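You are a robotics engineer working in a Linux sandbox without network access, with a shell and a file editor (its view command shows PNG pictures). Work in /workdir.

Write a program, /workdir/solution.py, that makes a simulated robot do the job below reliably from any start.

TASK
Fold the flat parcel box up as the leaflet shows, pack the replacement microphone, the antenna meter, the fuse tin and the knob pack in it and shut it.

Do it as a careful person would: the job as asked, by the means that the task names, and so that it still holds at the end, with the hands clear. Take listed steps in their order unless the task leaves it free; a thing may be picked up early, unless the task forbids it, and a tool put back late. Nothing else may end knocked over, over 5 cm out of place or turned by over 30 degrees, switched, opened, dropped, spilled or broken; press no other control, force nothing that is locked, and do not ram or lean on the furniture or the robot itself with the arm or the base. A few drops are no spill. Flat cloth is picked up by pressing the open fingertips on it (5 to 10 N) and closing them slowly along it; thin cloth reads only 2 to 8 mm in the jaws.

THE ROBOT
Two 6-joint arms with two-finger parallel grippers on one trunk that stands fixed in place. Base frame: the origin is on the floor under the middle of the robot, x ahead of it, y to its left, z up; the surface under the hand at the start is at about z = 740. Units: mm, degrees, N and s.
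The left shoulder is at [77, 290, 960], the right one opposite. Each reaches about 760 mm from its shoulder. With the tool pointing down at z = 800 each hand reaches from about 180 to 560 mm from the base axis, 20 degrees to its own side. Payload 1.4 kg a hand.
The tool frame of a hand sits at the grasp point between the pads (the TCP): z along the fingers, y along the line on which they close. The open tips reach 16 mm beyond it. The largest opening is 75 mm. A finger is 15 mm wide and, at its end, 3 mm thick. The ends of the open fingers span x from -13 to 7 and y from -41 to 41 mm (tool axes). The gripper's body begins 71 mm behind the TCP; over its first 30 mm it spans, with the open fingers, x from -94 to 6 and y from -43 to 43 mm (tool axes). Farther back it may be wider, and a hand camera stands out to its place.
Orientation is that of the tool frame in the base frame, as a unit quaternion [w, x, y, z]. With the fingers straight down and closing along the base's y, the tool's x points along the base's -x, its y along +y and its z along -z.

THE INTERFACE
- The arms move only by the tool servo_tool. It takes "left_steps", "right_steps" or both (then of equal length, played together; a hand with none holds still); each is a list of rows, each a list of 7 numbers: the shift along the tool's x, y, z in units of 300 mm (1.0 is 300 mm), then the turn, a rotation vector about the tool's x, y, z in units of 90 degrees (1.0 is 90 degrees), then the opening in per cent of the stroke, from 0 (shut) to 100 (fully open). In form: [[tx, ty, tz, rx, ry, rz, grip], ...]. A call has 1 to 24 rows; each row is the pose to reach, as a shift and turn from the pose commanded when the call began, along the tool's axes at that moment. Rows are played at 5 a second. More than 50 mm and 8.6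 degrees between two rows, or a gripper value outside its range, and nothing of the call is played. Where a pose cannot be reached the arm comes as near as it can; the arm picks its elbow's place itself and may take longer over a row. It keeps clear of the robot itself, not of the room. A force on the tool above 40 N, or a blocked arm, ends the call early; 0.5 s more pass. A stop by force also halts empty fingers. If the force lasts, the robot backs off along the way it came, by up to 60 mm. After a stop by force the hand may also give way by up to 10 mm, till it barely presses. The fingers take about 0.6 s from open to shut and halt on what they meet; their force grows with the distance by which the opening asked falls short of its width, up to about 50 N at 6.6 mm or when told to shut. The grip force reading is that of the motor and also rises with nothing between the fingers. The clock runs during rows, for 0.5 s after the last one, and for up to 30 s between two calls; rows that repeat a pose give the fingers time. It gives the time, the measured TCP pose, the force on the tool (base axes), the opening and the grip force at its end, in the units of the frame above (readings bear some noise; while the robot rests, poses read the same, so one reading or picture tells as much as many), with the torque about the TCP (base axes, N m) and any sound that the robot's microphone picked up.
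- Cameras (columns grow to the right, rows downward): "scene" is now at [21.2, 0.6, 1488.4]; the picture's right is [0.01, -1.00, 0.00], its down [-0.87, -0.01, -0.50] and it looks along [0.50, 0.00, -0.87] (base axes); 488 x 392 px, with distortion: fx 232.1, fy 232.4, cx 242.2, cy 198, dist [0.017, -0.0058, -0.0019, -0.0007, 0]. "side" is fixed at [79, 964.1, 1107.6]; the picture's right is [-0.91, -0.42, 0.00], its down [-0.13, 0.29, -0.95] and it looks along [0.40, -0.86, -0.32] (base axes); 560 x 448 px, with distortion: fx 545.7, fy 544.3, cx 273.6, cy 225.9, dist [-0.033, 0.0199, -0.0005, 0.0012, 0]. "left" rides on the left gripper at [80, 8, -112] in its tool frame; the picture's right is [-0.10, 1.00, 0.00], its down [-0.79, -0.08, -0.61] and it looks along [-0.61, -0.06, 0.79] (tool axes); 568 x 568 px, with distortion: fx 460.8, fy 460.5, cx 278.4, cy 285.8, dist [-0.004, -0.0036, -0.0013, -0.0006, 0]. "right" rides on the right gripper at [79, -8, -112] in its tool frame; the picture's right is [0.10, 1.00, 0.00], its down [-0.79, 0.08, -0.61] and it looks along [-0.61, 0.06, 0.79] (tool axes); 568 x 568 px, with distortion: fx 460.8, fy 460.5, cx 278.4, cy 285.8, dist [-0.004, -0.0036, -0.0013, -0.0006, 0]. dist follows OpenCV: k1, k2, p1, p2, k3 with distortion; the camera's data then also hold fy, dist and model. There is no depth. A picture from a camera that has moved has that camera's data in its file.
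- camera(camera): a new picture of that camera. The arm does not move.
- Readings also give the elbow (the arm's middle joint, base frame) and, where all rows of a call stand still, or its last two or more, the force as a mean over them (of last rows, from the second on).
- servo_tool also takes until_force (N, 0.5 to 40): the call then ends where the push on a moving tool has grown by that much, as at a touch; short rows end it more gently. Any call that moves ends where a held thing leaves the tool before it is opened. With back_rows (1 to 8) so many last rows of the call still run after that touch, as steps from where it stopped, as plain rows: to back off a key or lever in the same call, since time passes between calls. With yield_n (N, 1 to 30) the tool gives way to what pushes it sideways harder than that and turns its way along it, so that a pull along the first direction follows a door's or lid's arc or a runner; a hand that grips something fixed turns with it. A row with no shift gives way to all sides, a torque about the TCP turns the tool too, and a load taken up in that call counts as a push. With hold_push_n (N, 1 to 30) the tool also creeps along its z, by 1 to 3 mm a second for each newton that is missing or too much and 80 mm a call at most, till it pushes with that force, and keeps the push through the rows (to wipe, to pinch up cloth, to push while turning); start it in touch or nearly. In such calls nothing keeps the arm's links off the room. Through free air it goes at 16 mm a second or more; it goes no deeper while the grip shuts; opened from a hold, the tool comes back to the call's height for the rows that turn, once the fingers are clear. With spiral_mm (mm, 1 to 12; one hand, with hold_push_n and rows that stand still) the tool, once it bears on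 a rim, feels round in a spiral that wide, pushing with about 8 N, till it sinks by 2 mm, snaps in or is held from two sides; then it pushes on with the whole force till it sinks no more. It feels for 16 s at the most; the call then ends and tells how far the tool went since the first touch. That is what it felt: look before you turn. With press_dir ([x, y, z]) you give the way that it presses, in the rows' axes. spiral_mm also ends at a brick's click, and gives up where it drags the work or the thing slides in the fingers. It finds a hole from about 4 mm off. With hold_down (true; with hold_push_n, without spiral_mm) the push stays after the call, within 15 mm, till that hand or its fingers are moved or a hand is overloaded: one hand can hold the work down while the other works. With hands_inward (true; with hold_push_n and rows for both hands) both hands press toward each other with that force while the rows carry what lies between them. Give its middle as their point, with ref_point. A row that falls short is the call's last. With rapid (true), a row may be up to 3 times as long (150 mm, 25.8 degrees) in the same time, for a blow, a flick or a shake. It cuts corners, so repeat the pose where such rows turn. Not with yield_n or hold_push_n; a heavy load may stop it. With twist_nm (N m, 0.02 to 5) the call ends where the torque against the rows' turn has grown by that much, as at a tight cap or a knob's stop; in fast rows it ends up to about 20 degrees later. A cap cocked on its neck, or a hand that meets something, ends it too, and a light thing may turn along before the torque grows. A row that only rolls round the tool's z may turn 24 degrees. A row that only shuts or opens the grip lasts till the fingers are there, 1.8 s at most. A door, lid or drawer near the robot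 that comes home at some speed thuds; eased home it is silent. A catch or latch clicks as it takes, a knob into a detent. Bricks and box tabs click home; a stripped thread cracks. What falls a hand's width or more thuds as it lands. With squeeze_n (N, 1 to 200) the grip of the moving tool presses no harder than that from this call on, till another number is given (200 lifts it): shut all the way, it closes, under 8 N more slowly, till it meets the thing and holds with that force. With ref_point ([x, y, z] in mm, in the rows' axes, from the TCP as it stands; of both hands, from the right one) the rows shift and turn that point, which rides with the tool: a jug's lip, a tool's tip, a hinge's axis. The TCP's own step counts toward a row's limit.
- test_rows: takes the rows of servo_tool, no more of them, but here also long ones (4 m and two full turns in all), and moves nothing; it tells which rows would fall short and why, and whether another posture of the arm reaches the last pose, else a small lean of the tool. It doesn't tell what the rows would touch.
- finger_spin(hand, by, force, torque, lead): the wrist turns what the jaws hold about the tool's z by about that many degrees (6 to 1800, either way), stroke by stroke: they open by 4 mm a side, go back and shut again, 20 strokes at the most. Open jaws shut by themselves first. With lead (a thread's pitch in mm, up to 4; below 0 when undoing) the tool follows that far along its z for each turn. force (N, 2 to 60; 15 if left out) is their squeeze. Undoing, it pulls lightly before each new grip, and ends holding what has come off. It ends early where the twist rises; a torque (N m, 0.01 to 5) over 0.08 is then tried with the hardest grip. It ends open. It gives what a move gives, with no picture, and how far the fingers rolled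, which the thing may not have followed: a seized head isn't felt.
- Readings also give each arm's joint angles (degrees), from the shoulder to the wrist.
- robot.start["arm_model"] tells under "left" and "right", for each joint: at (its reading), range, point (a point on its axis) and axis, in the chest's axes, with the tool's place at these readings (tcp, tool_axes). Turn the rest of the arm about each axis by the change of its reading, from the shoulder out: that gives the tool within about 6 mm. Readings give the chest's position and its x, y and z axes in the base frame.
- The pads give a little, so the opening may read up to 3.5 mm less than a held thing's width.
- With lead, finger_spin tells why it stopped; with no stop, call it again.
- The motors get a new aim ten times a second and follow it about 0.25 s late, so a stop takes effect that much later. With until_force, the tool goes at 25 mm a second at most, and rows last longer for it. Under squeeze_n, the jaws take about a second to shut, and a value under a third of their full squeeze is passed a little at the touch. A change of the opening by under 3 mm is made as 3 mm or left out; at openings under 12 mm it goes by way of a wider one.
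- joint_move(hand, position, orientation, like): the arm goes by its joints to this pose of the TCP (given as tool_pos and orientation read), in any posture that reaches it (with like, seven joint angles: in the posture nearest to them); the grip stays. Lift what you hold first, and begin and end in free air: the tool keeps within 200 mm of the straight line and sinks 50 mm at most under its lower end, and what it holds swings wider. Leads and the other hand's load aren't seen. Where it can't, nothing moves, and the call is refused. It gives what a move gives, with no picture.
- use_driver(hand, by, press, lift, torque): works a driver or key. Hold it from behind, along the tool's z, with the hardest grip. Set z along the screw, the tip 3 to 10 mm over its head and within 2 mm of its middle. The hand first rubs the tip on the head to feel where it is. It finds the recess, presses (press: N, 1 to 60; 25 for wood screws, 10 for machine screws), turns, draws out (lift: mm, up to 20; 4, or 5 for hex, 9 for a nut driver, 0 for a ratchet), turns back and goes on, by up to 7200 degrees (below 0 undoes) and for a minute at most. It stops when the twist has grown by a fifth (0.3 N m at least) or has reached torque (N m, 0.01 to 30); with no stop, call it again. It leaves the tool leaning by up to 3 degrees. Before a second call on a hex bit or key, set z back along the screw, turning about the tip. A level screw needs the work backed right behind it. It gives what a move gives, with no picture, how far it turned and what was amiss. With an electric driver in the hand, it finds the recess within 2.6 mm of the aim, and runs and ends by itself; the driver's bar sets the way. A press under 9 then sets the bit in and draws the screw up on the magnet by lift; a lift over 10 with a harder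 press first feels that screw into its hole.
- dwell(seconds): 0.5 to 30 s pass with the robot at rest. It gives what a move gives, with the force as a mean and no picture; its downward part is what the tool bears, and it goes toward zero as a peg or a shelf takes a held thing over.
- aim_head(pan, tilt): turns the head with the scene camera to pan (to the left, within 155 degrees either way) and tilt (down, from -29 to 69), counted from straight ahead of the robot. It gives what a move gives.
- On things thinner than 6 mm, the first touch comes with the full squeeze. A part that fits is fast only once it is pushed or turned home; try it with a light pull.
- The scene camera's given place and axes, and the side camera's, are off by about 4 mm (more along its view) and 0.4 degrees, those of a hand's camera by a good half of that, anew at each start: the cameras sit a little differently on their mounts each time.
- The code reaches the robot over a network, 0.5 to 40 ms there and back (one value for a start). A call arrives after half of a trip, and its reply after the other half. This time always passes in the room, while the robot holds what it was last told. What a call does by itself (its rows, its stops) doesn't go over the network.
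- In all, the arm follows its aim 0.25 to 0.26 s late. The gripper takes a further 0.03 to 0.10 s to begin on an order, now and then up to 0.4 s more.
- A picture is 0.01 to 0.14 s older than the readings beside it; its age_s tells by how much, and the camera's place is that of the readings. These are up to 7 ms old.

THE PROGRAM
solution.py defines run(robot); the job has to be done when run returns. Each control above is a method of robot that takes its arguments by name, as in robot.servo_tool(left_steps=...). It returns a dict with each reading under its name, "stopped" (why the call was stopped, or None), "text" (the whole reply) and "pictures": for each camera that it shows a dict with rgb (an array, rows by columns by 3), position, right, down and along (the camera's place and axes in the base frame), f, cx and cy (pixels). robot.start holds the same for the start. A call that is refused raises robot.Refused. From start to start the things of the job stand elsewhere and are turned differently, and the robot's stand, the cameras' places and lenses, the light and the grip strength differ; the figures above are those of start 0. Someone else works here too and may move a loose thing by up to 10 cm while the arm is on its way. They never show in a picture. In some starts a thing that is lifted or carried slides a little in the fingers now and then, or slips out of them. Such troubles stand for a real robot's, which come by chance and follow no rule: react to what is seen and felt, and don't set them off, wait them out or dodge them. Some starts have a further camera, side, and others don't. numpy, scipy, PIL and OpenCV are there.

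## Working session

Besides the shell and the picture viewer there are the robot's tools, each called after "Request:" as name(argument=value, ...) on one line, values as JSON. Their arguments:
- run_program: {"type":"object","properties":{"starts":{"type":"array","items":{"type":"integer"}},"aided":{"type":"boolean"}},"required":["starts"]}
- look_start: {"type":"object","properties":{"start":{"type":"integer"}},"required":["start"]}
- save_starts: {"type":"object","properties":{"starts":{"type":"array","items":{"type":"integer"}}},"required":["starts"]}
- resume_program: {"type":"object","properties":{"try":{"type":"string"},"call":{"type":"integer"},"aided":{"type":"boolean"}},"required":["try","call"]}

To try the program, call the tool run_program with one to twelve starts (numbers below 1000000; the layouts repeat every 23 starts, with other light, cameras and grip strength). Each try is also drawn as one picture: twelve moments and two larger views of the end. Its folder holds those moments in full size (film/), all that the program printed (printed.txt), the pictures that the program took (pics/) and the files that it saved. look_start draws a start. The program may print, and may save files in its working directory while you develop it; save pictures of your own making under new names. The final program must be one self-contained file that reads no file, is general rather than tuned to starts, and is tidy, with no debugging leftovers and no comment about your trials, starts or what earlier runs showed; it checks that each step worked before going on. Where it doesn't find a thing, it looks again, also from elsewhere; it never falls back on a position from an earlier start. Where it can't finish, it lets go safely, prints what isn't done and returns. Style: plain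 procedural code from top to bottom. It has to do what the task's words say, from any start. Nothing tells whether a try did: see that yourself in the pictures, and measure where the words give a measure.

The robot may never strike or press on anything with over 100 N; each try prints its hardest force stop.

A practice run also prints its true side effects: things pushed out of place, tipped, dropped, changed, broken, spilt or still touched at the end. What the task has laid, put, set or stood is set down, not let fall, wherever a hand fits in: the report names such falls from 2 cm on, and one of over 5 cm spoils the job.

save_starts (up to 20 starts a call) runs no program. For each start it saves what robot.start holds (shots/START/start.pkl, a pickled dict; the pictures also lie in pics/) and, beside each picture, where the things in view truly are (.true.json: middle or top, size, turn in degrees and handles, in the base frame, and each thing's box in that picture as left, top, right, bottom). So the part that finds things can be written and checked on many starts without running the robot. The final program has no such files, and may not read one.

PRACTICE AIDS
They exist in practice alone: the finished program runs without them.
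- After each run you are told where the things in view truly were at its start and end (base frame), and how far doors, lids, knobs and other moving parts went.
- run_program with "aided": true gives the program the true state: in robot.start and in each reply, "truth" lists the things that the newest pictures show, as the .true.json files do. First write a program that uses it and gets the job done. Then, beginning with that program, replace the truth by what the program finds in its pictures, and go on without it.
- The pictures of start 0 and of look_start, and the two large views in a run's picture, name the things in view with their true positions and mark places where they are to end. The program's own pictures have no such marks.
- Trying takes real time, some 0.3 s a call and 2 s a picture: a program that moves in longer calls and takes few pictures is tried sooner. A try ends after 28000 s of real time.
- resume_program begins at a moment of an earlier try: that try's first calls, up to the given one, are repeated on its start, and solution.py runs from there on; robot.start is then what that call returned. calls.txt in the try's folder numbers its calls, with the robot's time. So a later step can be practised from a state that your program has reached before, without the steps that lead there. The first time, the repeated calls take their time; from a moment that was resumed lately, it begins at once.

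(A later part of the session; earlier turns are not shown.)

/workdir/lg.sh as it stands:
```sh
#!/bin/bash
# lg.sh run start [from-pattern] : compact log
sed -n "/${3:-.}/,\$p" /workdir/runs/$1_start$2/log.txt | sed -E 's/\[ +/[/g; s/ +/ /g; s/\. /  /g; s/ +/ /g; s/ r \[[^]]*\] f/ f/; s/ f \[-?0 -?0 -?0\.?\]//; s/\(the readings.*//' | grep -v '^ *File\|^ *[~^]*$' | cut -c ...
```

```bash
cd /workdir && for s in 0 2 16 18; do echo "=== $s"; ./lg.sh 053 $s 'MARK fold_front' | grep -v 'floor r\|edge r' | sed -E 's/ box \[.*\]/ /' | head -30; done
```

```text
=== 0
MARK fold_front call 489 t 744.7
 look 493 left moved [-1.2 -1 -0.1] share 0.88 n 169 err [-6.7 -0.8 0.2]
[499] hold l [-10.3 51.5 -2.1] e [-10.3 1.5 -3.9] f [0 0 -24.] op 0.0 22.0 RBE=87  1 0 
 look 504 right moved [-2.1 1.4 0.2] share 0.99 n 179 err [-8.8 0.5 0.4] front 0/0 u0.6 s1.0
[523] lift r [-8.4 -172.5 79.5] e [1.6 -1.4 -4.8] f [-0 5.7 -3.7] op 16.7 2.0 FW=25 IW=13 WT=14  1 0 
[526] left r [-10.9 -218.3 59.7] e [-0.9 -2.3 0.3] op 16.3 0.1 FW=6 IW=0 WT=0  1 0 
 look 533 right moved [0.4 0.6 -0.1] share 0.99 n 183 err [-8.2 1.1 0.3] front 6/7 u0.6 s1.0
[552] lift r [-12.5 -159.4 75.2] e [-2.5 11.7 -9.5] f [0 6.3 -4.2] op 16.5 0.7 FW=38 IW=6 WT=7  1 0 
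[555] left r [-12.6 -215.4 59.7] e [-2.6 0.6 -0 ] op 16.3 0.0 FW=17 IW=1 WT=1  1 0 
 look 560 right moved [0.2 0 0.1] share 0.87 n 154 err [-8 1 0.5] front 18/17 u0.6 s0.8
[562] under r [-12 -201 7.6] e [-2 -1 -1.4] op 0.0 0.1 RS=85  1 0 
[568] up r [-7.8 -75.5 91.4] e [2.2 2.5 5.4] f [-0.4 2 -1.5] op 0.0 0.1 FW=90 IW=4 LFE=90 RFE=90 WT=6  1 0 
[573] roll 62 r [-9.4 -60.8 75.3] e [0.6 -1.4 -0.6] f [0.3 7.4 -4.6] op 0.0 0.0 FW=92 IW=9 LFE=116 LS=84 RFE=120 WT=43  1 0 
[579] roll 90 r [-12 -32.6 74.9] e [-2 11.4 8.4] f [0.7 -0.3 -4.7] op 63.4 1.2 FW=88 IW=13 LFE=94 RFE=93 WT=66  1 0 
[581] roll 120 r [-13 -35.4 53.5] e [-3 9.6 5.5] f [1.4 -2 -5.3] op 55.1 1.6 FW=87 IW=46 LFE=91 LS=85 RFE=90 WT=62  1 0 ROOM 37
[584] roll 156 r [-10.2 -52.5 21.6] e [-0.2 4.1 0.7] f [2 -2.9 -5.7] op 42.0 1.4 FW=88 IW=95 LFE=89 WT=57  1 0 ROOM 32
[586] squeezed r [-8.7 -74.8 17.4] e [1.3 -2.8 0.4] f [0 0 -2.] op 8.3 49.3 FW=90 IW=116 LS=87 RS=88 WT=63  1 0 ROOM 27
[588] rubbed r [-11 -75.5 10.1] e [-2.2 -0.7 0.7] f [0 0 -12.] op 9.2 9.8  1 0 ROOM 29
[591] squeezed r [-9 -75.7 15.2] e [1 -3.7 -1.8] f [0 0 -2.] op 8.7 21.1 IW=119 WT=60  1 0 ROOM 28
[593] rubbed r [-12.5 -75.7 10.5] e [-3.6 0 3.2] f [0 0 -16.] op 8.7 20.7  1 0 ROOM 29
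[596] squeezed r [-9.2 -75.9 21.6] e [0.8 -3.9 4.6] f [0 0 -2.] op 8.2 50.8 IW=120 WT=58  1 0 ROOM 28
[598] rubbed r [-15.7 -77.2 -0.2] e [-6.4 -1.3 -13.8] f [0 0 -20.] op 9.0 9.1 IW=118 WT=61  1 0 ROOM 31
[604] under r [-14 -201.3 7 ] e [-4 -1.3 -2 ] op 0.0 38.5 FW=52 IW=72 LFE=87 LS=85 RFE=87 RS=85 WT=34  1 0 ROOM 30
[610] up r [-11.5 -77.9 85.7] e [-1.5 0.1 -0.3] f [0.2 0.4 -0.4] op 0.0 38.3  1 0 
[615] roll 62 r [-11 -55.3 77.2] e [-1 4 1.3] f [0.2 0.2 -0.7] op 0.0 38.4  1 0 
[621] roll 90 r [-3 -48.8 68.2] e [7 -4.8 1.7] f [0.9 0.1 -1.7] op 65.6 0.1 FW=0 IW=78  1 0 
[623] roll 120 r [-9.3 -44.7 47 ] e [0.7 0.3 -1 ] f [0.3 -0.1 -1 ] op 54.6 0.1 FW=8 IW=69 WT=31  1 0 ROOM 38
[626] roll 156 r [-8.5 -56.7 20 ] e [1.5 -0 -0.9] f [0 -0 -0.5] op 41.5 0.1 FW=13 IW=65 WT=30  1 0 ROOM 32
[628] squeezed r [-15.1 -76.8 10.8] e [-5.1 -4.8 -6.2] f [0 0 -2.] op 0.0 38.8  1 0 ROOM 27
[632] under r [-15 -200.8 7.7] e [-5 -0.8 -1.3] op 0.0 38.3  1 0 ROOM 29
=== 2
MARK fold_front call 410 t 641.0
 look 414 left moved [0.6 -1.1 0.4] share 0.82 n 160 err [2.5 -0.6 -0 ]
[420] hold l [-6 52.7 0.7] e [-6 2.7 -3.1] f [0 0 -24.] op 0.6 0.0 RBE=87  -1 0 
 look 424 right moved [-0.7 0.9 0.2] share 0.99 n 179 err [1.8 0.2 0.2] front 0/0 u0.6 s1.0
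[443] lift r [-10.3 -149.6 82.3] e [-0.3 21.6 -2.2] f [0 5.7 -3.7] op 15.7 0.0 WT=1  -1 0 
[446] left r [-10.7 -214.7 57.7] e [-0.7 1.3 -2 ] op 15.7 0.1  -1 0 
 look 452 right moved [1.1 0.8 -0.1] share 0.99 n 177 err [2.8 0.8 0.1] front 1/0 u0.6 s1.0
[471] lift r [-8 -169.8 78.5] e [2 1.4 -5.8] f [0 6.3 -4.2] op 16.2 1.8 FW=29 IW=12 WT=13  -1 0 
[474] left r [-8.8 -218 58.8] e [1.2 -2 -0.6] op 15.7 0.0 FW=10 IW=0 WT=0  -1 0 
 look 478 right moved [0.3 -0.5 0.1] share 0.99 n 185 err [3.1 -0.1 0.4] front 11/11 u0.6 s1.0
[480] under r [-14.9 -202.2 6.6] e [-4.9 -2.2 -2.4] op 0.0 43.5  -1 0 
[486] up r [-9.1 -75.6 90.2] e [0.9 2.4 4.2] f [-0.2 2.2 -1.2] op 0.0 44.0 FW=90 IW=4 LFE=90 RFE=90 WT=5  -1 0 
[491] roll 62 r [-11.1 -64.4 73.3] e [-1.1 -5.1 -2.6] f [1.3 8.9 -4.4] op 0.0 43.5 FW=100 LFE=131 LS=70 RFE=139 RS=74 WT=7  -1 0 
[497] roll 90 r [-10.3 -47.2 68.4] e [-0.3 -3.2 1.9] f [0.6 8.5 -2.3] op 65.5 0.0 FW=114 LFE=155 LS=57 RFE=155 RS=57 WT=10  -1 0 
[499] roll 120 r [-10.1 -36.7 63.3] e [-0.1 8.3 15.3] f [1.4 8.4 -5.3] op 54.3 0.1 FW=121 IW=7 LFE=160 LS=49 RFE=161 RS=49 WT=15  -1 0 ROOM 38
[502] roll 156 r [-9.7 -28.5 48.6] e [0.3 28.2 27.8] f [2.5 3 -9.2] op 40.9 0.0 FW=129 LFE=152 LS=35 RFE=152 RS=35 WT=44  -1 0 ROOM 33
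 NOTE 504 stopped in row 7 (right hand): the held thing left the tool; the commanded pose is now the measured one []
[505] squeezed r [-8 -41.9 50.8] e [-0.5 0.1 0.8] op 0.0 28.0 IW=0 LFE=143 LS=28 RFE=143 RS=28 WT=40  -1 0 ROOM 21
[509] under r [-15.7 -205.5 4.9] e [-5.7 -5.5 -4.1] op 0.0 43.9 FW=76 LFE=94 LS=50 RFE=96? RS=50  -1 0 ROOM 18
[515] up r [-10.4 -78.7 87.3] e [-0.4 -0.7 1.3] f [-0.1 0.3 0.2] op 0.0 43.5 FW=78 RFE=94  -1 0 
[520] roll 62 r [-8.8 -54.8 79 ] e [1.2 4.5 3.2] f [0.2 0.8 -1.5] op 0.0 44.4 FW=96 LFE=112 LS=53 RFE=112 RS=53  -1 0 
[526] roll 90 r [-10.3 -42.7 70.1] e [-0.3 1.3 3.6] f [0.7 0.1 -2.4] op 63.3 0.8 FW=105 IW=2 LFE=132 LS=58 RFE=132 RS=58 WT=47  -1 0 
[528] roll 120 r [-9.7 -36.7 56.7] e [0.3 8.3 8.7] f [1.2 -0.2 -4.1] op 55.7 0.5 FW=111 IW=4 LFE=149 RFE=149 WT=69  -1 0 ROOM 38
[531] roll 156 r [-9.9 -33 37.1] e [0.1 23.7 16.2] f [2.5 -3.2 -8.8] op 42.3 2.0 FW=120 IW=7 LFE=162 LS=49 RFE=162 RS=49 WT=96  -1 0 ROOM 33
[533] squeezed r [-9.6 -74.8 45.6] e [0.4 -2.8 28.6] f [0 0 -2.] op 8.7 56.6 FW=90 IW=-14 LFE=160 LS=44 RFE=160 RS=44 WT=162  -1 0 ROOM 28
[535] rubbed r [-9.9 -75.3 45.5] e [-0.3 -0.5 7.9] f [0 0 -12.] op 10.9 9.5 IW=-4 WT=152  -1 0 ROOM 37
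[538] squeezed r [-6.1 -73.5 39.7] e [3.9 -1.5 22.7] f [0 0 -2.] op 12.6 50.2 FW=88 IW=-12 WT=161  -1 0 ROOM 28
[542] under r [-12.3 -202.9 6.5] e [-2.3 -2.9 -2.5] op 0.0 43.9 FW=83 IW=1 WT=148  -1 0 ROOM 29
[548] up r [-9.9 -77.7 86.8] e [0.1 0.3 0.8] f [-0.1 0.1 0.4] op 0.0 43.1  -1 0 
[553] roll 62 r [-8.4 -55.2 80 ] e [1.6 4.1 4.1] f [0 0.5 -0.2] op 0.0 43.8  -1 0 
=== 16
MARK fold_front call 421 t 655.5
 look 427 left moved [-1.9 -1.1 0.1] share 0.81 n 174 err [-4.9 -2.8 -0.1]
[434] hold l [-10.7 52 -3.6] e [-10.7 2 -4.8] f [0 0 -24.] op 0.0 25.2 RBE=87  0 0 
 look 439 right moved [0.7 1.3 0.2] share 0.93 n 161 err [-4.2 -1.3 0.2] front 0/0 u0.6 s0.9
[458] lift r [-13.2 -154.5 78.5] e [-3.2 16.7 -5.5] f [0 5.7 -3.7] op 16.0 0.1  0 0 
[461] left r [-11.3 -214.4 57.1] e [-1.3 1.6 -2.1] op 16.0 0.0  0 0 
 look 468 right moved [1.1 -0.3 -0.1] share 0.95 n 164 err [-2.9 -2 0.2] front -0/1 u0.6 s0.9
[487] lift r [-14.4 -153.3 77.2] e [-4.4 17.8 -6.8] f [0 6.3 -4.2] op 16.0 0.1  0 0 
[490] left r [-15.5 -213.3 56.5] e [-5.5 2.7 -2.5] op 16.0 0.2  0 0 
 look 494 right moved [-0.3 0.7 -0.1] share 0.93 n 164 err [-3.2 -1.3 0.1] front 1/0 u0.6 s0.9
[510] lift r [-9.3 -161.8 81.1] e [0.7 9.4 -2.5] f [-0 5.4 -3.4] op 16.2 0.3 FW=35 IW=10 WT=11  0 0 
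[513] left r [-11.1 -214.5 60.7] e [-1.1 1.5 1.9] op 16.0 0.0 FW=15 IW=1 WT=1  0 0 
 look 518 right moved [-0.7 0.1 0.2] share 0.90 n 162 err [-4 -1.1 0.3] front 17/16 u0.6 s0.8
[520] under r [-11.7 -202.8 8 ] e [-1.7 -2.8 -1 ] op 0.0 9.6  0 0 
[526] up r [-10.1 -76.4 88.5] e [-0.1 1.6 2.5] f [-0.2 2 -1.1] op 0.0 9.8 FW=90 IW=4 LFE=90 RFE=90 WT=5  0 0 
[531] roll 62 r [-11.1 -57.7 74 ] e [-1.1 1.7 -1.9] f [1 8 -3.5] op 0.0 9.6 FW=104 LFE=145 LS=69 RFE=150 RS=71 WT=10  0 0 
[537] roll 90 r [-10.3 -39 76.2] e [-0.3 5 9.7] f [1 5 -3.3] op 62.8 0.1 FW=112 IW=9 LFE=152 LS=58 RFE=152 RS=58 WT=13  0 0 
[539] roll 120 r [-9.7 -29.8 62.9] e [0.3 15.2 14.9] f [1.8 3.9 -5.8] op 54.4 0.1 FW=117 LFE=157 LS=53 RFE=157 RS=53 WT=35  0 0 ROOM 38
[542] roll 156 r [-7.2 -27 34.1] e [2.8 29.7 13.3] f [1.9 -2.1 -7.2] op 42.0 1.9 FW=120 LFE=160 LS=48 RFE=160 RS=48 WT=91  0 0 ROOM 32
[544] squeezed r [-4.8 -71.9 30 ] e [5.2 0.1 13 ] f [0 0 -2.] op 18.7 50.9 FW=87 IW=-8 LFE=166 LS=62 RFE=166 RS=63 WT=158  0 0 ROOM 27
[548] under r [-13.7 -203.3 7 ] e [-3.7 -3.3 -2 ] op 0.0 39.5 FW=68 IW=1 LFE=100 LS=68 RFE=99 RS=68 WT=86  0 0 ROOM 29
[554] up r [-10.9 -78 85.5] e [-0.9 0 -0.5] f [-0.1 0.3 -0 ] op 0.0 38.9  0 0 
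[559] roll 62 r [-8.1 -57.4 78.7] e [1.9 2 2.8] f [-0 0.6 -0.5] op 0.0 39.7 FW=69 LFE=102 RFE=102  0 0 
[565] roll 90 r [-9 -53.7 62.5] e [1 -9.7 -4 ] f [-0.2 2.2 -2.1] op 65.5 0.4 FW=26 IW=2 LFE=98 LS=73 RFE=97 RS=70 WT=125  0 0 
[567] roll 120 r [-8.5 -47.5 51 ] e [1.5 -2.5 3 ] f [-0.1 4.4 -3.6] op 55.0 0.5 FW=28 LFE=120 RFE=118 WT=138  0 0 ROOM 38
[570] roll 156 r [-6.4 -45 23.5] e [3.6 11.6 2.7] f [-0.8 1.1 -3.3] op 42.0 0.1 FW=21 IW=5 LFE=124 RFE=122 WT=158  0 0 ROOM 32
[572] squeezed r [-10.6 -82.2 19.6] e [-0.6 -10.2 2.6] f [0 0 -2.] op 0.0 35.3  0 0 ROOM 27
[576] under r [-12.3 -202 8.1] e [-2.3 -2 -0.9] op 0.0 39.5 FW=33 IW=1 LFE=97 RFE=97 WT=94  0 0 ROOM 29
[582] up r [-10.4 -79.4 86 ] e [-0.4 -1.4 0 ] f [0 0.4 -0.1] op 0.0 39.3  0 0 
[587] roll 62 r [-7.9 -56.2 79.9] e [2.1 3.1 4 ] f [0 0.6 -0.6] op 0.0 39.0  0 0 
=== 18
MARK fold_front call 467 t 724.0
 look 472 left moved [-1.6 0.8 0.3] share 0.81 n 146 err [-4.2 -1 0 ]
[478] hold l [-8.7 52.4 -1.6] e [-8.7 2.4 -4 ] f [0 0 -24.] op 0.8 0.1 RBE=87  1 0 
 look 483 right moved [-1 0.7 0 ] share 0.99 n 178 err [-5.2 -0.3 0.1] front 1/1 u0.6 s1.0
[502] lift r [-7.5 -172.1 74.3] e [2.5 -0.9 -9.1] f [-0 5.7 -3.7] op 16.3 1.5 FW=27 IW=11 WT=12  1 0 
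[505] left r [-5.8 -216.9 56.8] e [4.2 -0.8 -1.7] op 16.0 0.0 FW=12 IW=0 WT=0  1 0 
 look 509 right moved [0.3 0.3 0.2] share 0.90 n 161 err [-4.8 -0.4 0.5] front 12/12 u0.6 s0.8
[511] under r [-10.6 -202 9.2] e [-0.6 -2 0.2] op 0.0 0.0  1 0 
[517] up r [-9.1 -76.5 88.8] e [0.9 1.5 2.8] f [-0.5 2.1 -1.2] op 0.0 0.1 FW=90 IW=4 LFE=90 RFE=90 WT=5  1 0 
[522] roll 62 r [-11.5 -62.3 73 ] e [-1.5 -3 -2.9] f [0.9 8.5 -4.4] op 0.0 0.0 IW=9 LFE=108 RFE=110 WT=43  1 0 
[528] roll 90 r [-9.9 -48.7 63.1] e [0.1 -4.7 -3.4] f [0.7 2.5 -1.9] op 63.3 1.1 FW=58 IW=0 LFE=87 RFE=87 WT=22  1 0 
[530] roll 120 r [-6.6 -43.4 59.6] e [3.4 1.5 11.6] f [1.1 4.1 -4.7] op 55.5 0.7 FW=70 IW=0 WT=19  1 0 ROOM 38
[533] roll 156 r [-3.6 -43.4 49.4] e [6.4 13.2 28.6] f [1.3 3.2 -9.4] op 41.8 0.6 FW=84 LFE=88 RFE=88  1 0 ROOM 33
[535] squeezed r [-3.8 -81.8 48.6] e [6.2 -9.8 31.6] f [0 0 -2.] op 3.2 23.5 FW=86 WT=8  1 0 ROOM 28
[539] under r [-12 -201.7 8 ] e [-2 -1.7 -1 ] op 0.0 42.1 FW=38 LFE=87 RFE=87 WT=17  1 0 ROOM 30
[545] up r [-9 -79.1 87 ] e [1 -1.1 1 ] f [-0.1 1 -0.4] op 0.0 42.0 FW=82 IW=0 RFE=88 WT=26  1 0 
[550] roll 62 r [-12.3 -62.5 76 ] e [-2.3 -3.2 0.1] f [1.8 4.4 -2.4] op 0.0 42.1 FW=90 IW=5 LFE=94 RFE=94 WT=44  1 0 
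[556] roll 90 r [-4.9 -39.8 73.6] e [5.1 4.2 7.1] f [0.1 0.8 -4 ] op 63.3 1.4 IW=11 LFE=95 RFE=95 WT=61  1 0 
[558] roll 120 r [-5.1 -39.7 61.2] e [4.9 5.2 13.2] f [-0 1.2 -6.4] op 55.5 0.3 IW=15 LFE=98 RFE=98 WT=76  1 0 ROOM 38
[561] roll 156 r [-13.2 -49.8 17.2] e [-3.2 6.9 -3.6] f [-0.3 -1.6 -4.3] op 42.0 1.6 IW=55 LFE=91 LS=90 RFE=91 RS=90 WT=97  1 0 ROOM 33
[563] squeezed r [-11.4 -76.1 18.3] e [-1.4 -4.1 1.3] f [0 0 -2.] op 8.6 57.0 IW=105 LFE=89 LS=88 RFE=89 RS=88 WT=75  1 0 ROOM 28
 NOTE 565 None [('heard', 'click, click')]
[565] rubbed r [-16.3 -76.3 0.4] e [-4.8 -0.2 -9.9] f [0 0 -12.] op 9.3 4.4 IW=97 WT=82  1 0 ROOM 31
MARK fold_lid call 570 t 856.4
 look 576 right moved [-1.4 -0.8 -0.1] share 0.96 n 160 err [-6.2 -1.8 0.2]
[582] around r [-12.5 -78.9 40 ] e [-2.5 -3.1 -2 ] op 45.2 0.0  1 0 ROOM 30
[583] gripped r [-11 -77.4 44.4] e [-1 -1.6 2.4] op 8.9 37.9  1 0 
[586] carried r [-13 -77.7 40.4] e [-1.8 -0.5 -4.1] f [0 0 -12.] op 8.9 37.6  8 0 
 look 591 left moved [3.6 -1.4 -0.3] share 0.79 n 75 err [-3 -1.5 -0.1] flap -0/0 u2.2 s0.7
[597] press l [-12.9 285.3 0.9] e [-2.9 2 -0.9] f [0 0 -12.] op 65.9 0.1  8 0 
```

```bash
cd /workdir && cat dry.py && cat src/g_items.py | sed -n 1,140p
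```

```text
exec(open("/workdir/lib.py").read())
import inspect as _insp, builtins, traceback, os
TN={'replacement microphone':'microphone','antenna meter':'antenna meter','fuse tin':'fuse tin','knob pack':'knob pack'}
def layout(i):
    f='v/lay%d.pkl'%i
    if os.path.exists(f): return pickle.load(open(f,'rb'))
    s=pickle.load(open(f'shots/{i}/start.pkl','rb'))
    class R: start=s
    begin(R)
    p=prepare(s['pictures']['scene'],'scene',{h:(joints(h),opening(h)) for h in SIDE})
    T={}
    for cam in ('side','left','right','scene'):
        if os.path.exists(f'shots/{i}/pics/000_{cam}.true.json'): T.update({t['name']:t for t in json.load(open(f'shots/{i}/pics/000_{cam}.true.json'))['things']})
    b=T['flat parcel box']; S['box']=np.r_[b['centre'][:2],b['yaw']]
    L=T.get('box leaflet')
    s.pop('pictures')
    d=dict(start=s,box=S['box'],table=find_table(p),L=L,items={n:np.r_[T[k]['centre'][:2],T[k]['yaw']+90] for k,n in TN.items()},seen=find_leaflet(p))
    pickle.dump(d,open(f,'wb')); return d
STAT={}; VERB=[0]
def print(*a):
    if VERB[0] or "travel" in str(a[0]): builtins.print(*a)

def stack():
    f=sys._getframe(); out=[]
    while f: out.append(f.f_code.co_name); f=f.f_back
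    return out
TOP=('learn_arms','clear_table','slide_blank','pinch_side','sweep_side','hold_down','fold_ear','pinch_up','roll_front','carry_box','raise_lid','fold_wing','fold_flap','pack','shut_lid','fold_front','park')
def tag():
    s=stack(); t=[n for n in s if n in TOP]
    return (t[-1] if t and t[-1] in ('slide_blank','raise_lid','clear_table','pack') else t[0] if t else 'other')+('.t' if 'travel' in s else '')
def note(key,v):
    d=STAT.setdefault(tag(),{}); d[key]=min(d.get(key,999),v)
class Fake:
    class Refused(Exception): pass
    def __init__(s,start): s.start=start; s.t=0; s.n=0
    def servo_tool(s,**a):
        s.t+=.5+.2*max(len(v) for k,v in a.items() if 'steps' in k); s.n+=1
        return dict(stopped=None,t=s.t,heard='click, click' if 'seat_front' in stack() else '')
    def dwell(s,seconds): s.t+=seconds; return dict(stopped=None,t=s.t)
    def aim_head(s,**a): return {}
OP={'left':75.,'right':75.}
_motors=motors
def motors(h): return ARM[h]['q'] if 'q' in ARM.get(h,{}) and S.get('dry') else _motors(h)
def joints(h): return motors(h)
def opening(h): return OP[h]
_play=play; _nearest=nearest
def nearest(hand,p,R,point):
    S['eased']=0; r=solve(hand,p-R@point,R)[1]
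    try: return _nearest(hand,p,R,point)
    finally:
        if 'inspect' not in stack(): note('joint',r); note('-eased',-S['eased'])
def play(plans,**o):
    st_=stack()
    for h,rows in plans.items():
        g=rows[-1][1]*.75
        if g>0: OP[h]=g
        elif OP[h]>0 and not S.get('held'+h):
            fr=sys._getframe()
            while fr and fr.f_code.co_name not in ('grab','shift_item','pinch_up','roll_front','take_side','seat_front'): fr=fr.f_back
            if fr is None or 'travel' in st_: OP[h]=0.
            elif fr.f_code.co_name=='seat_front': OP[h]=9.
            elif fr.f_code.co_name=='take_side': OP[h]=2.8
            elif fr.f_code.co_name=='pinch_up': OP[h]=fr.f_locals['width']
            elif fr.f_code.co_name=='roll_front': OP[h]=9. if 'lean' in fr.f_locals and 'angle' in fr.f_locals and fr.f_locals['angle']>150 else 0.
            else: OP[h]=fr.f_locals['width']
        S['held'+h]=g==0
        if S.get('leaflet') is not None:
            pts=leaflet_points(); its=[to_room(TOPS[n]+floor_under(q)*Z,q) for n,q in S['items'].items()]
            for row in rows[::2]+rows[-1:]:
                p,R=true_pose(h,row[2]); p=p+R@TIP
                m,r=balls(h,row[2],OP[h]); note('leaf',(cKDTree(pts).query(m)[0]-r).min())
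                hull=(HULL[HULL[:,2]<0]-TIP)@R.T+p; note('table',hull[:,2].min()-TABLE); note('stand',stand_room(h,row[0],OP[h]))
                if its and 'shift_item' not in st_: note('items',hand_room(p,R,OP[h],np.vstack(its)) if hull[:,2].min()<TABLE+80 or p[2]<TABLE+60 else 60)
                if 'travel' in st_ and S.get('deep'): note('box',(cKDTree(obstacles()).query(m)[0]-r).min())
    S['room']=999
    try: return _play(plans,**o)
    finally: note('arms',S['room'])
def st(h,t='',point=TIP):
    if VERB[0]: print(t,h,heading().T@(where(h,point)-place(0,0,0)),ARM[h]['q'].round(),OP[h])
def look(camera,ranges=None,spread=5,picture=None):
    S['robot'].t+=3
    if 'front' in (ranges or {}):
        S['lifts']=S.get('lifts',0)+1; S['fold']['front']=9.*(S['lifts']>1)
    if 'inner' in (ranges or {}) and S['fold']['inner']>5: S['fold']['inner']=7
    if 'flap' in (ranges or {}) and 'fold_flap' in stack() and S['fold']['flap']>50: S['fold'].update(back=25,lid=33,flap=55)
    return True
def settle(hand,point=TIP,within=1): S['robot'].t+=2
def sight(hand,name,reach=35,picture=None): return True
def photo(n): return {'hidden':np.zeros(1)}
def blot(*a): pass
def spot_items(*a): return {}
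def match_item(picture,name,c,*a): return c,1.
def find_items(names):
    for h in SIDE: park(h)
    for n in names: S['items'].setdefault(n,LAY['items'][n])
    return True
def survey():
    play({hand: sweep_joints(hand, nearest(hand, *rest_pose(hand), TIP), 75) for hand in SIDE})
    S['box']=LAY['box'].copy(); x=max(to_room(np.c_[BLANK,0*BLANK[:,0]])[:,0].max()+25,555)
    S.update(table=LAY['table'],leaflet=LAY.get('leaflet',np.array([[x,S['box'][1]-130],[x,S['box'][1]+290]])),pan=15)
def start_dry(i):
    global LAY
    S.clear(); ARM.clear(); LAY=layout(i); S.clear(); ARM.clear(); STAT.clear(); OP.update(left=75.,right=75.)
    begin(Fake(LAY['start'])); S['dry']=1
LIM={'joint':0,'-eased':-.1,'leaf':25,'table':12,'stand':16,'items':1,'arms':13,'box':8}
def report(lim=LIM):
    return ' | '.join(t+' '+' '.join('%s=%d'%(k,v) for k,v in d.items() if v<lim[k]) for t,d in STAT.items() if any(v<lim[k] for k,v in d.items()))
def snap(): return pickle.dumps(({k:v for k,v in S.items()},ARM,OP))
def back(s):
    a,b,c=pickle.loads(s); S.clear(); S.update(a); ARM.update(b); OP.update(c); STAT.clear()
def dry(i,steps=None,quiet=True):
    start_dry(i); t=time.time(); msg=''
    try:
        for f in steps or [f for f,_ in STEPS]: f()
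    except GiveUp as e: msg='GIVEUP %s in %s'%(e,[x.name for x in traceback.extract_tb(e.__traceback__)][1:6])
    builtins.print(i,'t=%d calls=%d cpu=%d'%(S['robot'].t,S['robot'].n,time.time()-t),msg,report())
if __name__=='__main__':
    for i in map(int,sys.argv[1:]): dry(i)


# ---------------------------------------------------------------- handling the things

PAD = np.array([-2., 0, 8])         # the point between the pads that holds a thing's middle
OVER = 82.                          # how high a thing is lifted to pass over the box's walls
SLOTS = {'antenna meter': (38, 30), 'fuse tin': (-51, 32), 'knob pack': (46, -25), 'microphone': (-41, -23)}
GRIPS = sorted(((side + twist, pitch, roll) for side in (0, 180) for twist in (0, -14, 14, -27, 27)
                for pitch in (0, 8, 16, 20, 24, 28, 34, 40, 45, -10, -20, -28) for roll in (0, -6, 6, -12, 12)),
               key=lambda grip: abs((grip[0] + 90) % 180 - 90) / 2 + abs(grip[1] - 8) / 4 + abs(grip[2]))


def grip_pose(name, pose, spin, pitch, roll=0):
    """The fingertips' place and the tool's axes for holding a thing that lies at this pose."""
    R = rot(Z, pose[2] + spin) @ rot(X, roll) @ rot(Y, pitch) @ frame(-Z, X)
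    height = max(ITEMS[name][0][2] / 2 + 2, 11 + 28 * np.sin(np.radians(abs(roll))))
    return to_room((floor_under(pose) + height) * Z, pose) + R @ (TIP - PAD), R


def aloft(p, R, inside):
    """Where a held thing is carried: clear of the other things or, to go in or out of the box, of its walls."""
    return p + 45 * Z - inside * (OVER - 45) * R[:, 2] / -R[2, 2]


def workable(hand, name, pose, grip, gap, points, room):
    """Whether a hand gets to a thing at this pose with this grip, and away again."""
    p, R = grip_pose(name, pose, *grip)
    stops = (p, p + OVER * Z) if floor_under(pose) else (p, p - 65 * R[:, 2], aloft(p, R, False), aloft(p, R, True))
    return all(room_at(hand, at, R) > 4 for at in stops) and hand_room(p, R, gap, points) > room


def plan_move(name, goals, hands=('right', 'left')):
    """A hand and its grip on a thing as it lies, and the first of the goals at which it can set it down."""
    pose, points, width = S['items'][name], obstacles(name), ITEMS[name][0][1]
    for hand in hands:
        tried = set()
        for spin, pitch, roll in GRIPS:
            gap = width + 9 if floor_under(pose) else 75 if spin % 180 or roll else width + 24
            if (spin // 90 in (1, 2), pitch) in tried or not workable(
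                    hand, name, pose, (spin, pitch, roll), gap, points, -3 if floor_under(pose) else 3):
                continue
            tried.add((spin // 90 in (1, 2), pitch))
            for goal in goals:
                spare, room = (5, -3) if floor_under(goal) else (18, 6)
                if workable(hand, name, goal, (round(spin / 180) * 180, pitch), width + spare, points, room):
                    return hand, (spin, pitch, roll), gap, goal
    return None


def sight(hand, name, reach=35, picture=None):
    """Find a thing in a hand's picture, near where it is thought to be."""
    picture, pose = picture or photo(hand), S['items'][name]
    names = [other for other in DARK if other not in S['packed']] if name in DARK and not floor_under(pose) else []
    fits = {other: fit_item(picture, other, pose, reach, picture['hidden'], floor_under(pose)) for other in {name, *names}}
    best = max(fits, key=lambda other: fits[other][1] + .05 * (other == name))
    found, score = fits[best]
    sighted(name, best, found, score)
    if score < (.5 if name in DARK else .75):
        return False
    S['items'][name], S['items'][best] = S['items'][best], found
    return best == name


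def shift_item(name, goals):
    """Take a thing and set it down at one of the goals. Tells whether it is still known where it is."""
    width, hover, hands = ITEMS[name][0][1], None, ('right', 'left')
    for _ in range(5):
        choice = plan_move(name, goals, hands)
        if choice is None:
            return hover is not None
        hand, grip, gap, goal = choice
        p, R = grip_pose(name, S['items'][name], *grip)
        if hover and hand == hands[0] and np.linalg.norm(p - hover[0]) < 14 and np.linalg.norm(turn_of(R @ hover[1].T)) < 16:
            break
        hover, hands = (p, R), (hand, *set(SIDE) - {hand})
        park(hands[1])
        travel(hand, p + OVER * Z if floor_under(S['items'][name]) else p - 65 * R[:, 2], R, gap)
        settle(hand, within=3)
        if not sight(hand, name):
            return False
    else:
        return True
    move(hand, (p + 60 * Z if floor_under(S['items'][name]) else p - 35 * R[:, 2], R), gap=gap, step=20)
    settle(hand, within=2)
    move(hand, (p, R), step=8, rest=1)
    st(hand, 'around %s %s' % (name, grip))
    held = np.linalg.norm(where(hand) - p) < 8
    if held:
        move(hand, (None, None), gap=0, squeeze=25, rest=4)
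        st(hand, 'took')
        held = width - 10 < opening(hand) < width + 6 and carry_item(hand, name, grip, goal)
    if held:
        move(hand, (where(hand), None))
    move(hand, (None, None), gap=min(75, max(opening(hand), width - 4) + (9 if held and floor_under(goal) else 18)), rest=2)
    p, R = true_pose(hand, ARM[hand]['q'])
    p = p + R @ TIP
    move(hand, (p + 30 * Z, R), step=8)
    move(hand, (p + OVER * Z if floor_under(goal) and held else p + 30 * Z - 45 * R[:, 2], R), step=20)
    move(hand, (None, None), gap=75)
    settle(hand, within=3)
    picture = photo(hand)
    found = sight(hand, name, 30, picture)
    if found and held and floor_under(goal):
        look(hand, picture=picture)
    return found


def carry_item(hand, name, grip, goal):
    """Lift a held thing, bring it to its goal and set it down. Tells whether it stayed in the fingers."""
    start, inside = S['items'][name], floor_under(goal) > 0
    kept = lambda: opening(hand) > ITEMS[name][0][1] - 10
    p, R = grip_pose(name, start, *grip)
    move(hand, (p + 10 * Z, R), step=5, rest=2)
    if kept():
        stops = [p + OVER * Z] if floor_under(start) else [aloft(p, R, False), aloft(p, R, inside)]
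        move(hand, *[(stop, R) for stop in stops], step=15)
    if not kept():
        return False
    pose = lambda goal: grip_pose(name, goal, round(grip[0] / 180) * 180, grip[1])
    p, R = pose(goal)
    play({hand: sweep_joints(hand, nearest(hand, p + (OVER if inside else 45) * Z, R, TIP))})
    settle(hand, within=2)
    st(hand, 'over')
    S['items'][name] = goal
    if not kept():
        return False
    if inside:
        slot, picture = in_box(goal), photo(hand)
        blot(picture, picture['hidden'], corners_of(name, goal, 8) + (where(hand) - p)[2] * Z)
        look(hand, picture=picture)
        S['items'][name] = np.r_[place(*slot[:2], 0)[:2], S['box'][2] + slot[2]]
        p, R = pose(S['items'][name])
    move(hand, (p + (70 if inside else 32) * Z, R), step=15)
    settle(hand, within=1.5)
    move(hand, (p + 12 * Z, R), step=10)
    move(hand, (p + Z, R), step=3, rest=1)
    st(hand, 'down')
    return kept()
```

```bash
cd /workdir && sed -n 140,280p src/g_items.py; for s in 6 21; do echo "=== $s"; ./lg.sh 053 $s 'MARK fold_sides' | sed -E 's/ box \[.*\]/ /' | head -32; done
```

```text
def way_room(name, pose):
    """How far a thing lies from where the box, and the fingers that fold it, will have to go."""
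    stations = [S['box'] + (S['work'] - S['box']) * share for share in np.linspace(0, 1, 6)]
    shapes = [to_room(np.c_[BLANK, np.zeros(len(BLANK))], pose)[:, :2] for pose in stations] + [[(345, -56), (410, -56)]]
    hull = cv2.convexHull(np.vstack(shapes).astype(np.float32))
    corners = corners_of(name, pose)[:4, :2]
    rim = np.vstack([np.linspace(a, b, 4, endpoint=False) for a, b in zip(corners, np.roll(corners, 1, 0))])
    return -max(cv2.pointPolygonTest(hull, tuple(point), True) for point in rim)


def lies_free(name, pose, others, room):
    """Whether a thing at this pose would lie on the table with this much room to the others."""
    on_table = (corners_of(name, pose)[:, :2] > np.subtract(S['table'], 4)).all()
    return on_table and others.query(to_room(TOPS[name][::3], pose)[:, :2])[0].min() > room


def free_spots(name):
    """Poses on the table at which a thing may wait: out of the way, apart from the others and easy to pack from."""
    near, right = S['table']
    others = [to_room(TOPS[other], pose) for other, pose in S['items'].items() if other != name]
    others = cKDTree(np.vstack(others + [leaflet_points()])[:, :2])
    spots = []
    for x in np.arange(max(near + 35, 270), 620, 15):
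        for y in np.arange(20, max(right + 25, -330), -12):
            reach = np.hypot(x - 60, y + 300)
            for yaw in (0, 30, 60, 90, -30) if reach < 470 else (0, 30) if reach < 570 else ():
                pose = np.array([x, y, yaw], float)
                if lies_free(name, pose, others, 16) and way_room(name, pose) > 20:
                    room = others.query(to_room(TOPS[name][::3], pose)[:, :2])[0].min()
                    cost = abs(reach - 400) / 12 + abs(yaw) / 10 + np.hypot(*(pose - S['items'][name])[:2]) / 25
                    spots.append((cost - min(room, 36) - min(x - near, y - right, 50) / 2, pose))
    spots = [pose for cost, pose in sorted(spots, key=lambda spot: spot[0])]
    return [pose + [0, 0, flip] for pose in spots[:12] + spots[12::6][:20] for flip in (0, 180)]


def drag_item(name):
    """Press the shut fingertips on a thing that cannot be taken where it lies and draw it to a better place."""
    hand, points = 'right', obstacles(name)
    top = lambda: to_room(ITEMS[name][0][2] * Z, S['items'][name])
    others = cKDTree(points[points[:, 2] < TABLE + 70, :2])
    toward = unit(np.r_[np.subtract((440, -170), top()[:2]), 0])
    shifts = [length * rot(Z, angle) @ toward for length in (90, 50) for angle in (0, -25, 25, -50, 50, -75, 75)]
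    shifts = [shift for shift in shifts if all(
        lies_free(name, S['items'][name] + share * shift, others, 8 * share) for share in (.3, .6, 1))]
    axes = [leaning(hand, top(), spin, pitch) for pitch in (15, 25, 35, 42, 50, 0, -15) for spin in (90, -90, 0)]
    axes = [R for R in axes for shift in shifts[:1] if all(
        room_at(hand, p, R) > 5 and hand_room(p, R, 0, points) > 4 for p in (top(), top() + 50 * Z, top() + shift))]
    if floor_under(S['items'][name]) or not axes:
        return False
    park('left')
    travel(hand, top() + 50 * Z, axes[0], 0)
    settle(hand, within=3)
    if sight(hand, name):
        move(hand, (top() + 14 * Z, None), step=15)
        settle(hand, within=2)
        p = touch_down(hand, top(), 5)
        st(hand, 'drag')
        move(hand, (p + shifts[0], None), step=5, force=2 * unit(shifts[0]) - 5 * Z)
        st(hand, 'dragged')
        lift_off(hand)
        S['items'][name] = S['items'][name] + shifts[0]
    find_loose()
    return True


def find_loose():
    """Find the things that are not packed yet: on the table, else in the box."""
    names = [name for name in ITEMS if name not in S['packed']]
    if find_items(names):
        return
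    for name in set(names) - set(S['items']):
        S['items'][name] = S['box'].copy()
        pose = viewpoint('right', place(0, 0, 0), 0, 20, 0, 270)
        if not (pose and travel('right', *pose, 75) and sight('right', name, 75)):
            raise GiveUp('the %s was not found' % name)


def move_aside(name):
    """Take a thing to a free spot. Tells whether there was a way to try."""
    spots = free_spots(name)
    if plan_move(name, spots) is None:
        return False
    if not shift_item(name, spots):
        find_loose()
    return True


def clear_table():
    """Move aside the things that lie where the box is to be folded."""
    for _ in range(10):
        find_loose()
        names = sorted((name for name in ITEMS if way_room(name, S['items'][name]) < 14),
                       key=lambda name: S['items'][name][1])
        if not names:
            return
        if not any([move_aside(name) for name in names]) and not any(drag_item(name) for name in names):
            break
    raise GiveUp('there is no room to fold the box')


def lies_packed(name):
    """Whether a thing lies in the box, clear of where the lid's wings and flap will go."""
    corners = (corners_of(name, S['items'][name]) - place(0, 0, 0)) @ heading()
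    return (np.abs(corners[:, 0]) < 89).all() and (np.abs(corners[:, 1] - 4) < 67).all()


def lies_neatly(name):
    u, v, yaw = in_box(S['items'][name]) - [*SLOTS[name], 0]
    return max(abs(u), abs(v)) < 8 and abs((yaw + 90) % 180 - 90) < 12


def pack():
    find_loose()
    tries = dict.fromkeys(SLOTS, 0)
    for _ in range(20):
        loose = sorted((name for name in SLOTS if name not in S['packed']), key=lambda name: -floor_under(S['items'][name]))
        if not loose:
            park('right')
            strays = spot_items(photo('scene'), list(ITEMS))
            if not strays:
                return
            S['items'].update(strays)
            S['packed'] -= set(strays)
            continue
        slots = {name: [np.r_[place(*SLOTS[name], 0)[:2], S['box'][2] + flip] for flip in (0, 180)] for name in loose}
        name = next((name for name in loose if plan_move(name, slots[name], ('right',))), None)
        if name is None:
            if not any(move_aside(name) for name in loose) and not any(drag_item(name) for name in loose):
                break
        elif not shift_item(name, slots[name]):
            find_loose()
        for name in [name for name in loose if floor_under(S['items'][name])]:
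            tries[name] += 1
            if lies_packed(name) and (lies_neatly(name) or tries[name] > 2 or not plan_move(name, slots[name], ('right',))):
                S['packed'].add(name)
    raise GiveUp('not all the things could be packed')
=== 6
MARK fold_sides call 96 t 138.7
 look 99 left moved [0.9 0.5 0.2] share 0.81 n 116 err [7.6 0.6 0.5] FS -1/-0 u2.1 s0.8
[105] press l [92.4 18 -1.1] e [0.9 -2 -0.7] f [0 0 -10.] op 75.1 0.1  35 0 
[107] sq l [107.5 16.3 -0 ] e [6.5 -3.7 0.8] f [0 0 -10.] op 48.1 5.8 RS=2  35 0 
 look 113 left moved [-1.4 -1.9 -0.2] share 0.70 n 101 err [8 0.3 0.6] FS -1/0 u2.1 s0.7
[122] press l [90.5 21.8 -1.1] e [-1 1.8 -0.8] f [0 0 -10.] op 74.8 0.0 RS=0  35 0 
[124] sq l [93.9 21.4 -0.8] e [0.7 1.4 -0.5] f [0 0 -10.] op 63.5 5.7  35 0 
[126] roll 44 l [103.2 24.3 2.5] e [-13.1 4.3 -19.4] f [0 0 -10.] op 0.0 27.5  35 0 
 look 132 left moved [1.6 0.1 0 ] share 0.68 n 100 err [7.5 -0.1 0.4] FS -1/0 u2.0 s0.7
[141] press l [92.1 19.7 -1.3] e [0.6 -0.3 -0.7] f [0 0 -10.] op 74.5 0.4  35 0 
[143] sq l [96.4 19.1 -0.5] e [1.9 -0.9 0.1] f [0 0 -10.] op 60.9 5.1  35 0 
[145] roll 44 l [104.6 21.3 2.7] e [-10.8 1.3 -17.9] f [0 0 -10.] op 0.0 37.2  35 0 
 look 151 left moved [-1.6 -0.9 -0.1] share 0.69 n 99 err [7.9 0.5 0.5] FS -0/0 u2.1 s0.7
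[157] press l [90.4 19.7 -1.5] e [-1.1 -0.3 -0.7] f [0 0 -10.] op 75.1 0.1  35 0 
[159] sq l [93.8 18.5 -0.2] e [0.7 -1.5 0.6] f [0 0 -10.] op 63.8 6.3  35 0 
[161] roll 44 l [102.2 22.3 2.3] e [-14.2 2.3 -19.1] f [0 0 -10.] op 0.0 27.4  35 0 
 look 167 left moved [-0.1 -0.7 -0.1] share 0.70 n 100 err [7 -0.1 0.3] FS -1/0 u2.1 s0.7
[176] press l [91.6 19.2 -1 ] e [0.1 -0.8 -0.9] f [0 0 -10.] op 75.1 0.0  35 0 
[178] sq l [105.9 16.6 -0.1] e [5.6 -3.4 0.3] f [0 0 -10.] op 49.3 4.2 RS=2  34 0 
[180] roll 44 l [105.9 20.2 3.3] e [-5.1 0.2 -13.5] f [0 0 -10.] op 0.6 0.1 RS=0  34 0 
 look 186 left moved [-1.9 -1.7 -0.4] share 0.69 n 100 err [6.7 -0 0.3] FS -1/0 u2.1 s0.7
[191] press l [91.9 20.6 -1.2] e [0.4 0.6 -0.7] f [0 0 -10.] op 75.1 0.0  34 0 
[193] sq l [94.1 20.3 -0.5] e [1.1 0.3 -0 ] f [0 0 -10.] op 63.8 5.8  34 0 
[195] roll 44 l [103 23.2 2.3] e [-13.5 3.2 -19.4] f [0 0 -10.] op 0.0 27.1  35 0 
 look 201 left moved [0.6 -0.3 -0.1] share 0.68 n 97 err [7.2 0.1 0.5] FS -0/0 u2.1 s0.7
[207] press l [90.4 20.6 -1.4] e [-1.1 0.6 -0.9] f [0 0 -10.] op 75.1 0.1  34 0 
[209] sq l [93 20.2 -0.7] e [0.1 0.2 -0.3] f [0 0 -10.] op 64.1 6.8  34 0 
[211] roll 44 l [102 22.5 2.7] e [-14.5 2.5 -19.1] f [0 0 -10.] op 0.0 45.1  35 0 
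 look 217 left moved [1 0.7 0.2] share 0.72 n 104 err [8 0.8 0.7] FS -1/0 u2.1 s0.7
[225] press l [89.7 20.1 -1.5] e [-1.8 0.1 -0.8] f [0 0 -10.] op 74.8 0.1  34 0 
[227] sq l [93.2 19.8 -0.4] e [0.1 -0.2 0.3] f [0 0 -10.] op 63.8 5.8  34 0 
[229] roll 44 l [102.1 22.3 2.6] e [-14.4 2.3 -18.9] f [0 0 -10.] op 0.0 29.7  34 0 
=== 21
MARK fold_sides call 159 t 215.3
 look 165 left moved [-0.6 0.4 0.2] share 0.82 n 101 err [2.7 -1.2 0.2] NS -2/0 u2.1 s0.8
[171] press l [-93.5 -37 2.5] e [-2 3 -0.3] f [3.3 0 -10 ] op 74.8 0.0  24 0 
[173] sq l [-97.5 -37.5 2.7] e [-2.4 2.5 -0.1] f [3.3 0 -10 ] op 59.7 8.1  25 0 
[175] roll 44 l [-97.6 -44.4 2.2] e [17.4 -4.4 -21.4] f [3.3 0 -10 ] op 0.0 31.8 LS=5  25 0 
 NOTE 177 stopped in row 1 (left hand): the force on the tool passed its limit at 40 N 
 look 185 left moved [5.2 1.8 0.8] share 0.79 n 100 err [3.3 -1.8 -0 ] NS 5/5 u2.2 s0.8
[194] press l [-81.9 -47.8 5.2] e [9.6 -7.8 0.1] f [3.3 -0 -10 ] op 74.8 1.1  25 0 
[196] sq l [-94.8 -48.2 2.5] e [1.3 -8.2 -2.4] f [3.3 -0 -10 ] op 57.8 10.4  26 0 
[198] roll 44 l [-78.8 -53.4 2.3] e [15.1 -13.4 -3.1] f [3.3 -0 -10 ] op 56.7 5.9 LS=48  26 0 
 look 208 left moved [-0.4 -2.3 0.9] share 0.50 n 65 err [-15.9 -10.7 -0.1] NS 58/22 u1.3 s0.5
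 look 208 left moved [18.6 7.4 0.9] share 0.83 n 95 err [3.1 -1 -0 ] NS 23/22 u1.6 s0.8
 look 215 left moved [-0.3 0.3 -0 ] share 0.83 n 109 err [2.8 -0.7 -0 ] NS 23/22 u1.7 s0.8
[224] press l [-82.2 -52.2 5.2] e [9.3 -12.2 0.3] f [3.3 -0 -10 ] op 71.0 0.4 LS=20  27 0 
[226] sq l [-93 -52.8 2.6] e [1.1 -12.8 -2.3] f [3.3 -0 -10 ] op 57.8 7.6  27 0 
[228] roll 44 l [-84.7 -55.5 6.4] e [12.4 -15.5 -1.9] f [3.3 -0 -10 ] op 47.8 4.9 LS=68  28 0 
 look 238 left moved [2.2 0.1 2.1] share 0.50 n 64 err [-10 -8.6 -0.3] NS 58/34 u1.3 s0.5
 look 238 left moved [16 8.9 2.5] share 0.70 n 80 err [3.8 0.3 0.1] NS 34/34 u1.4 s0.7
 look 245 left moved [-0.4 0.6 -0.1] share 0.80 n 105 err [3.4 0.8 -0.1] NS 34/34 u1.4 s0.8
 look 252 left moved [-0.8 0.5 0.3] share 0.67 n 95 err [2.6 1.4 0.2] NS 35/34 u1.4 s0.6
[259] around l [-120.9 24.9 14.2] e [10.3 -15.1 -3 ] op 59.1 0.0 LS=27  29 0 
 look 267 left moved [1.8 -0.9 -0.2] share 0.67 n 94 err [1.7 -0.9 -0.2] NS 29/27 u1.7 s0.7
 look 274 left moved [0.4 0.8 0.1] share 0.67 n 92 err [2.2 -0.1 -0.1] NS 28/27 u1.7 s0.7
[281] around l [-116.9 27.5 7.4] e [13.1 -12.5 -3.7] op 69.1 0.2  29 0 
 look 289 left moved [-0.3 -0.6 -0.1] share 0.66 n 90 err [1.7 -0.9 -0.2] NS 29/27 u2.0 s0.6
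 look 296 left moved [0.6 0.5 0.1] share 0.70 n 97 err [2.2 -0.4 -0.1] NS 29/27 u1.7 s0.7
[303] around l [-117.2 27.4 7.9] e [13 -12.6 -3.7] op 66.2 0.1  29 0 
 look 311 left moved [0.1 1.1 -0 ] share 0.67 n 92 err [1.7 0.2 0.1] NS 29/27 u1.9 s0.6
 look 318 left moved [0.2 -0.9 -0.1] share 0.65 n 93 err [2 -0.6 -0 ] NS 29/27 u1.8 s0.7
[325] around l [-119.9 29.6 10.1] e [10.5 -10.4 -2.1] op 65.3 0.2 LS=7  29 1 
 look 333 left moved [-1.1 -1.3 0.2] share 0.67 n 94 err [1.8 -1 -0.1] NS 20/19 u2.2 s0.6
 look 340 left moved [0.6 0 -0.1] share 0.79 n 97 err [2.5 -0.9 -0.2] NS 20/19 u1.8 s0.7
```

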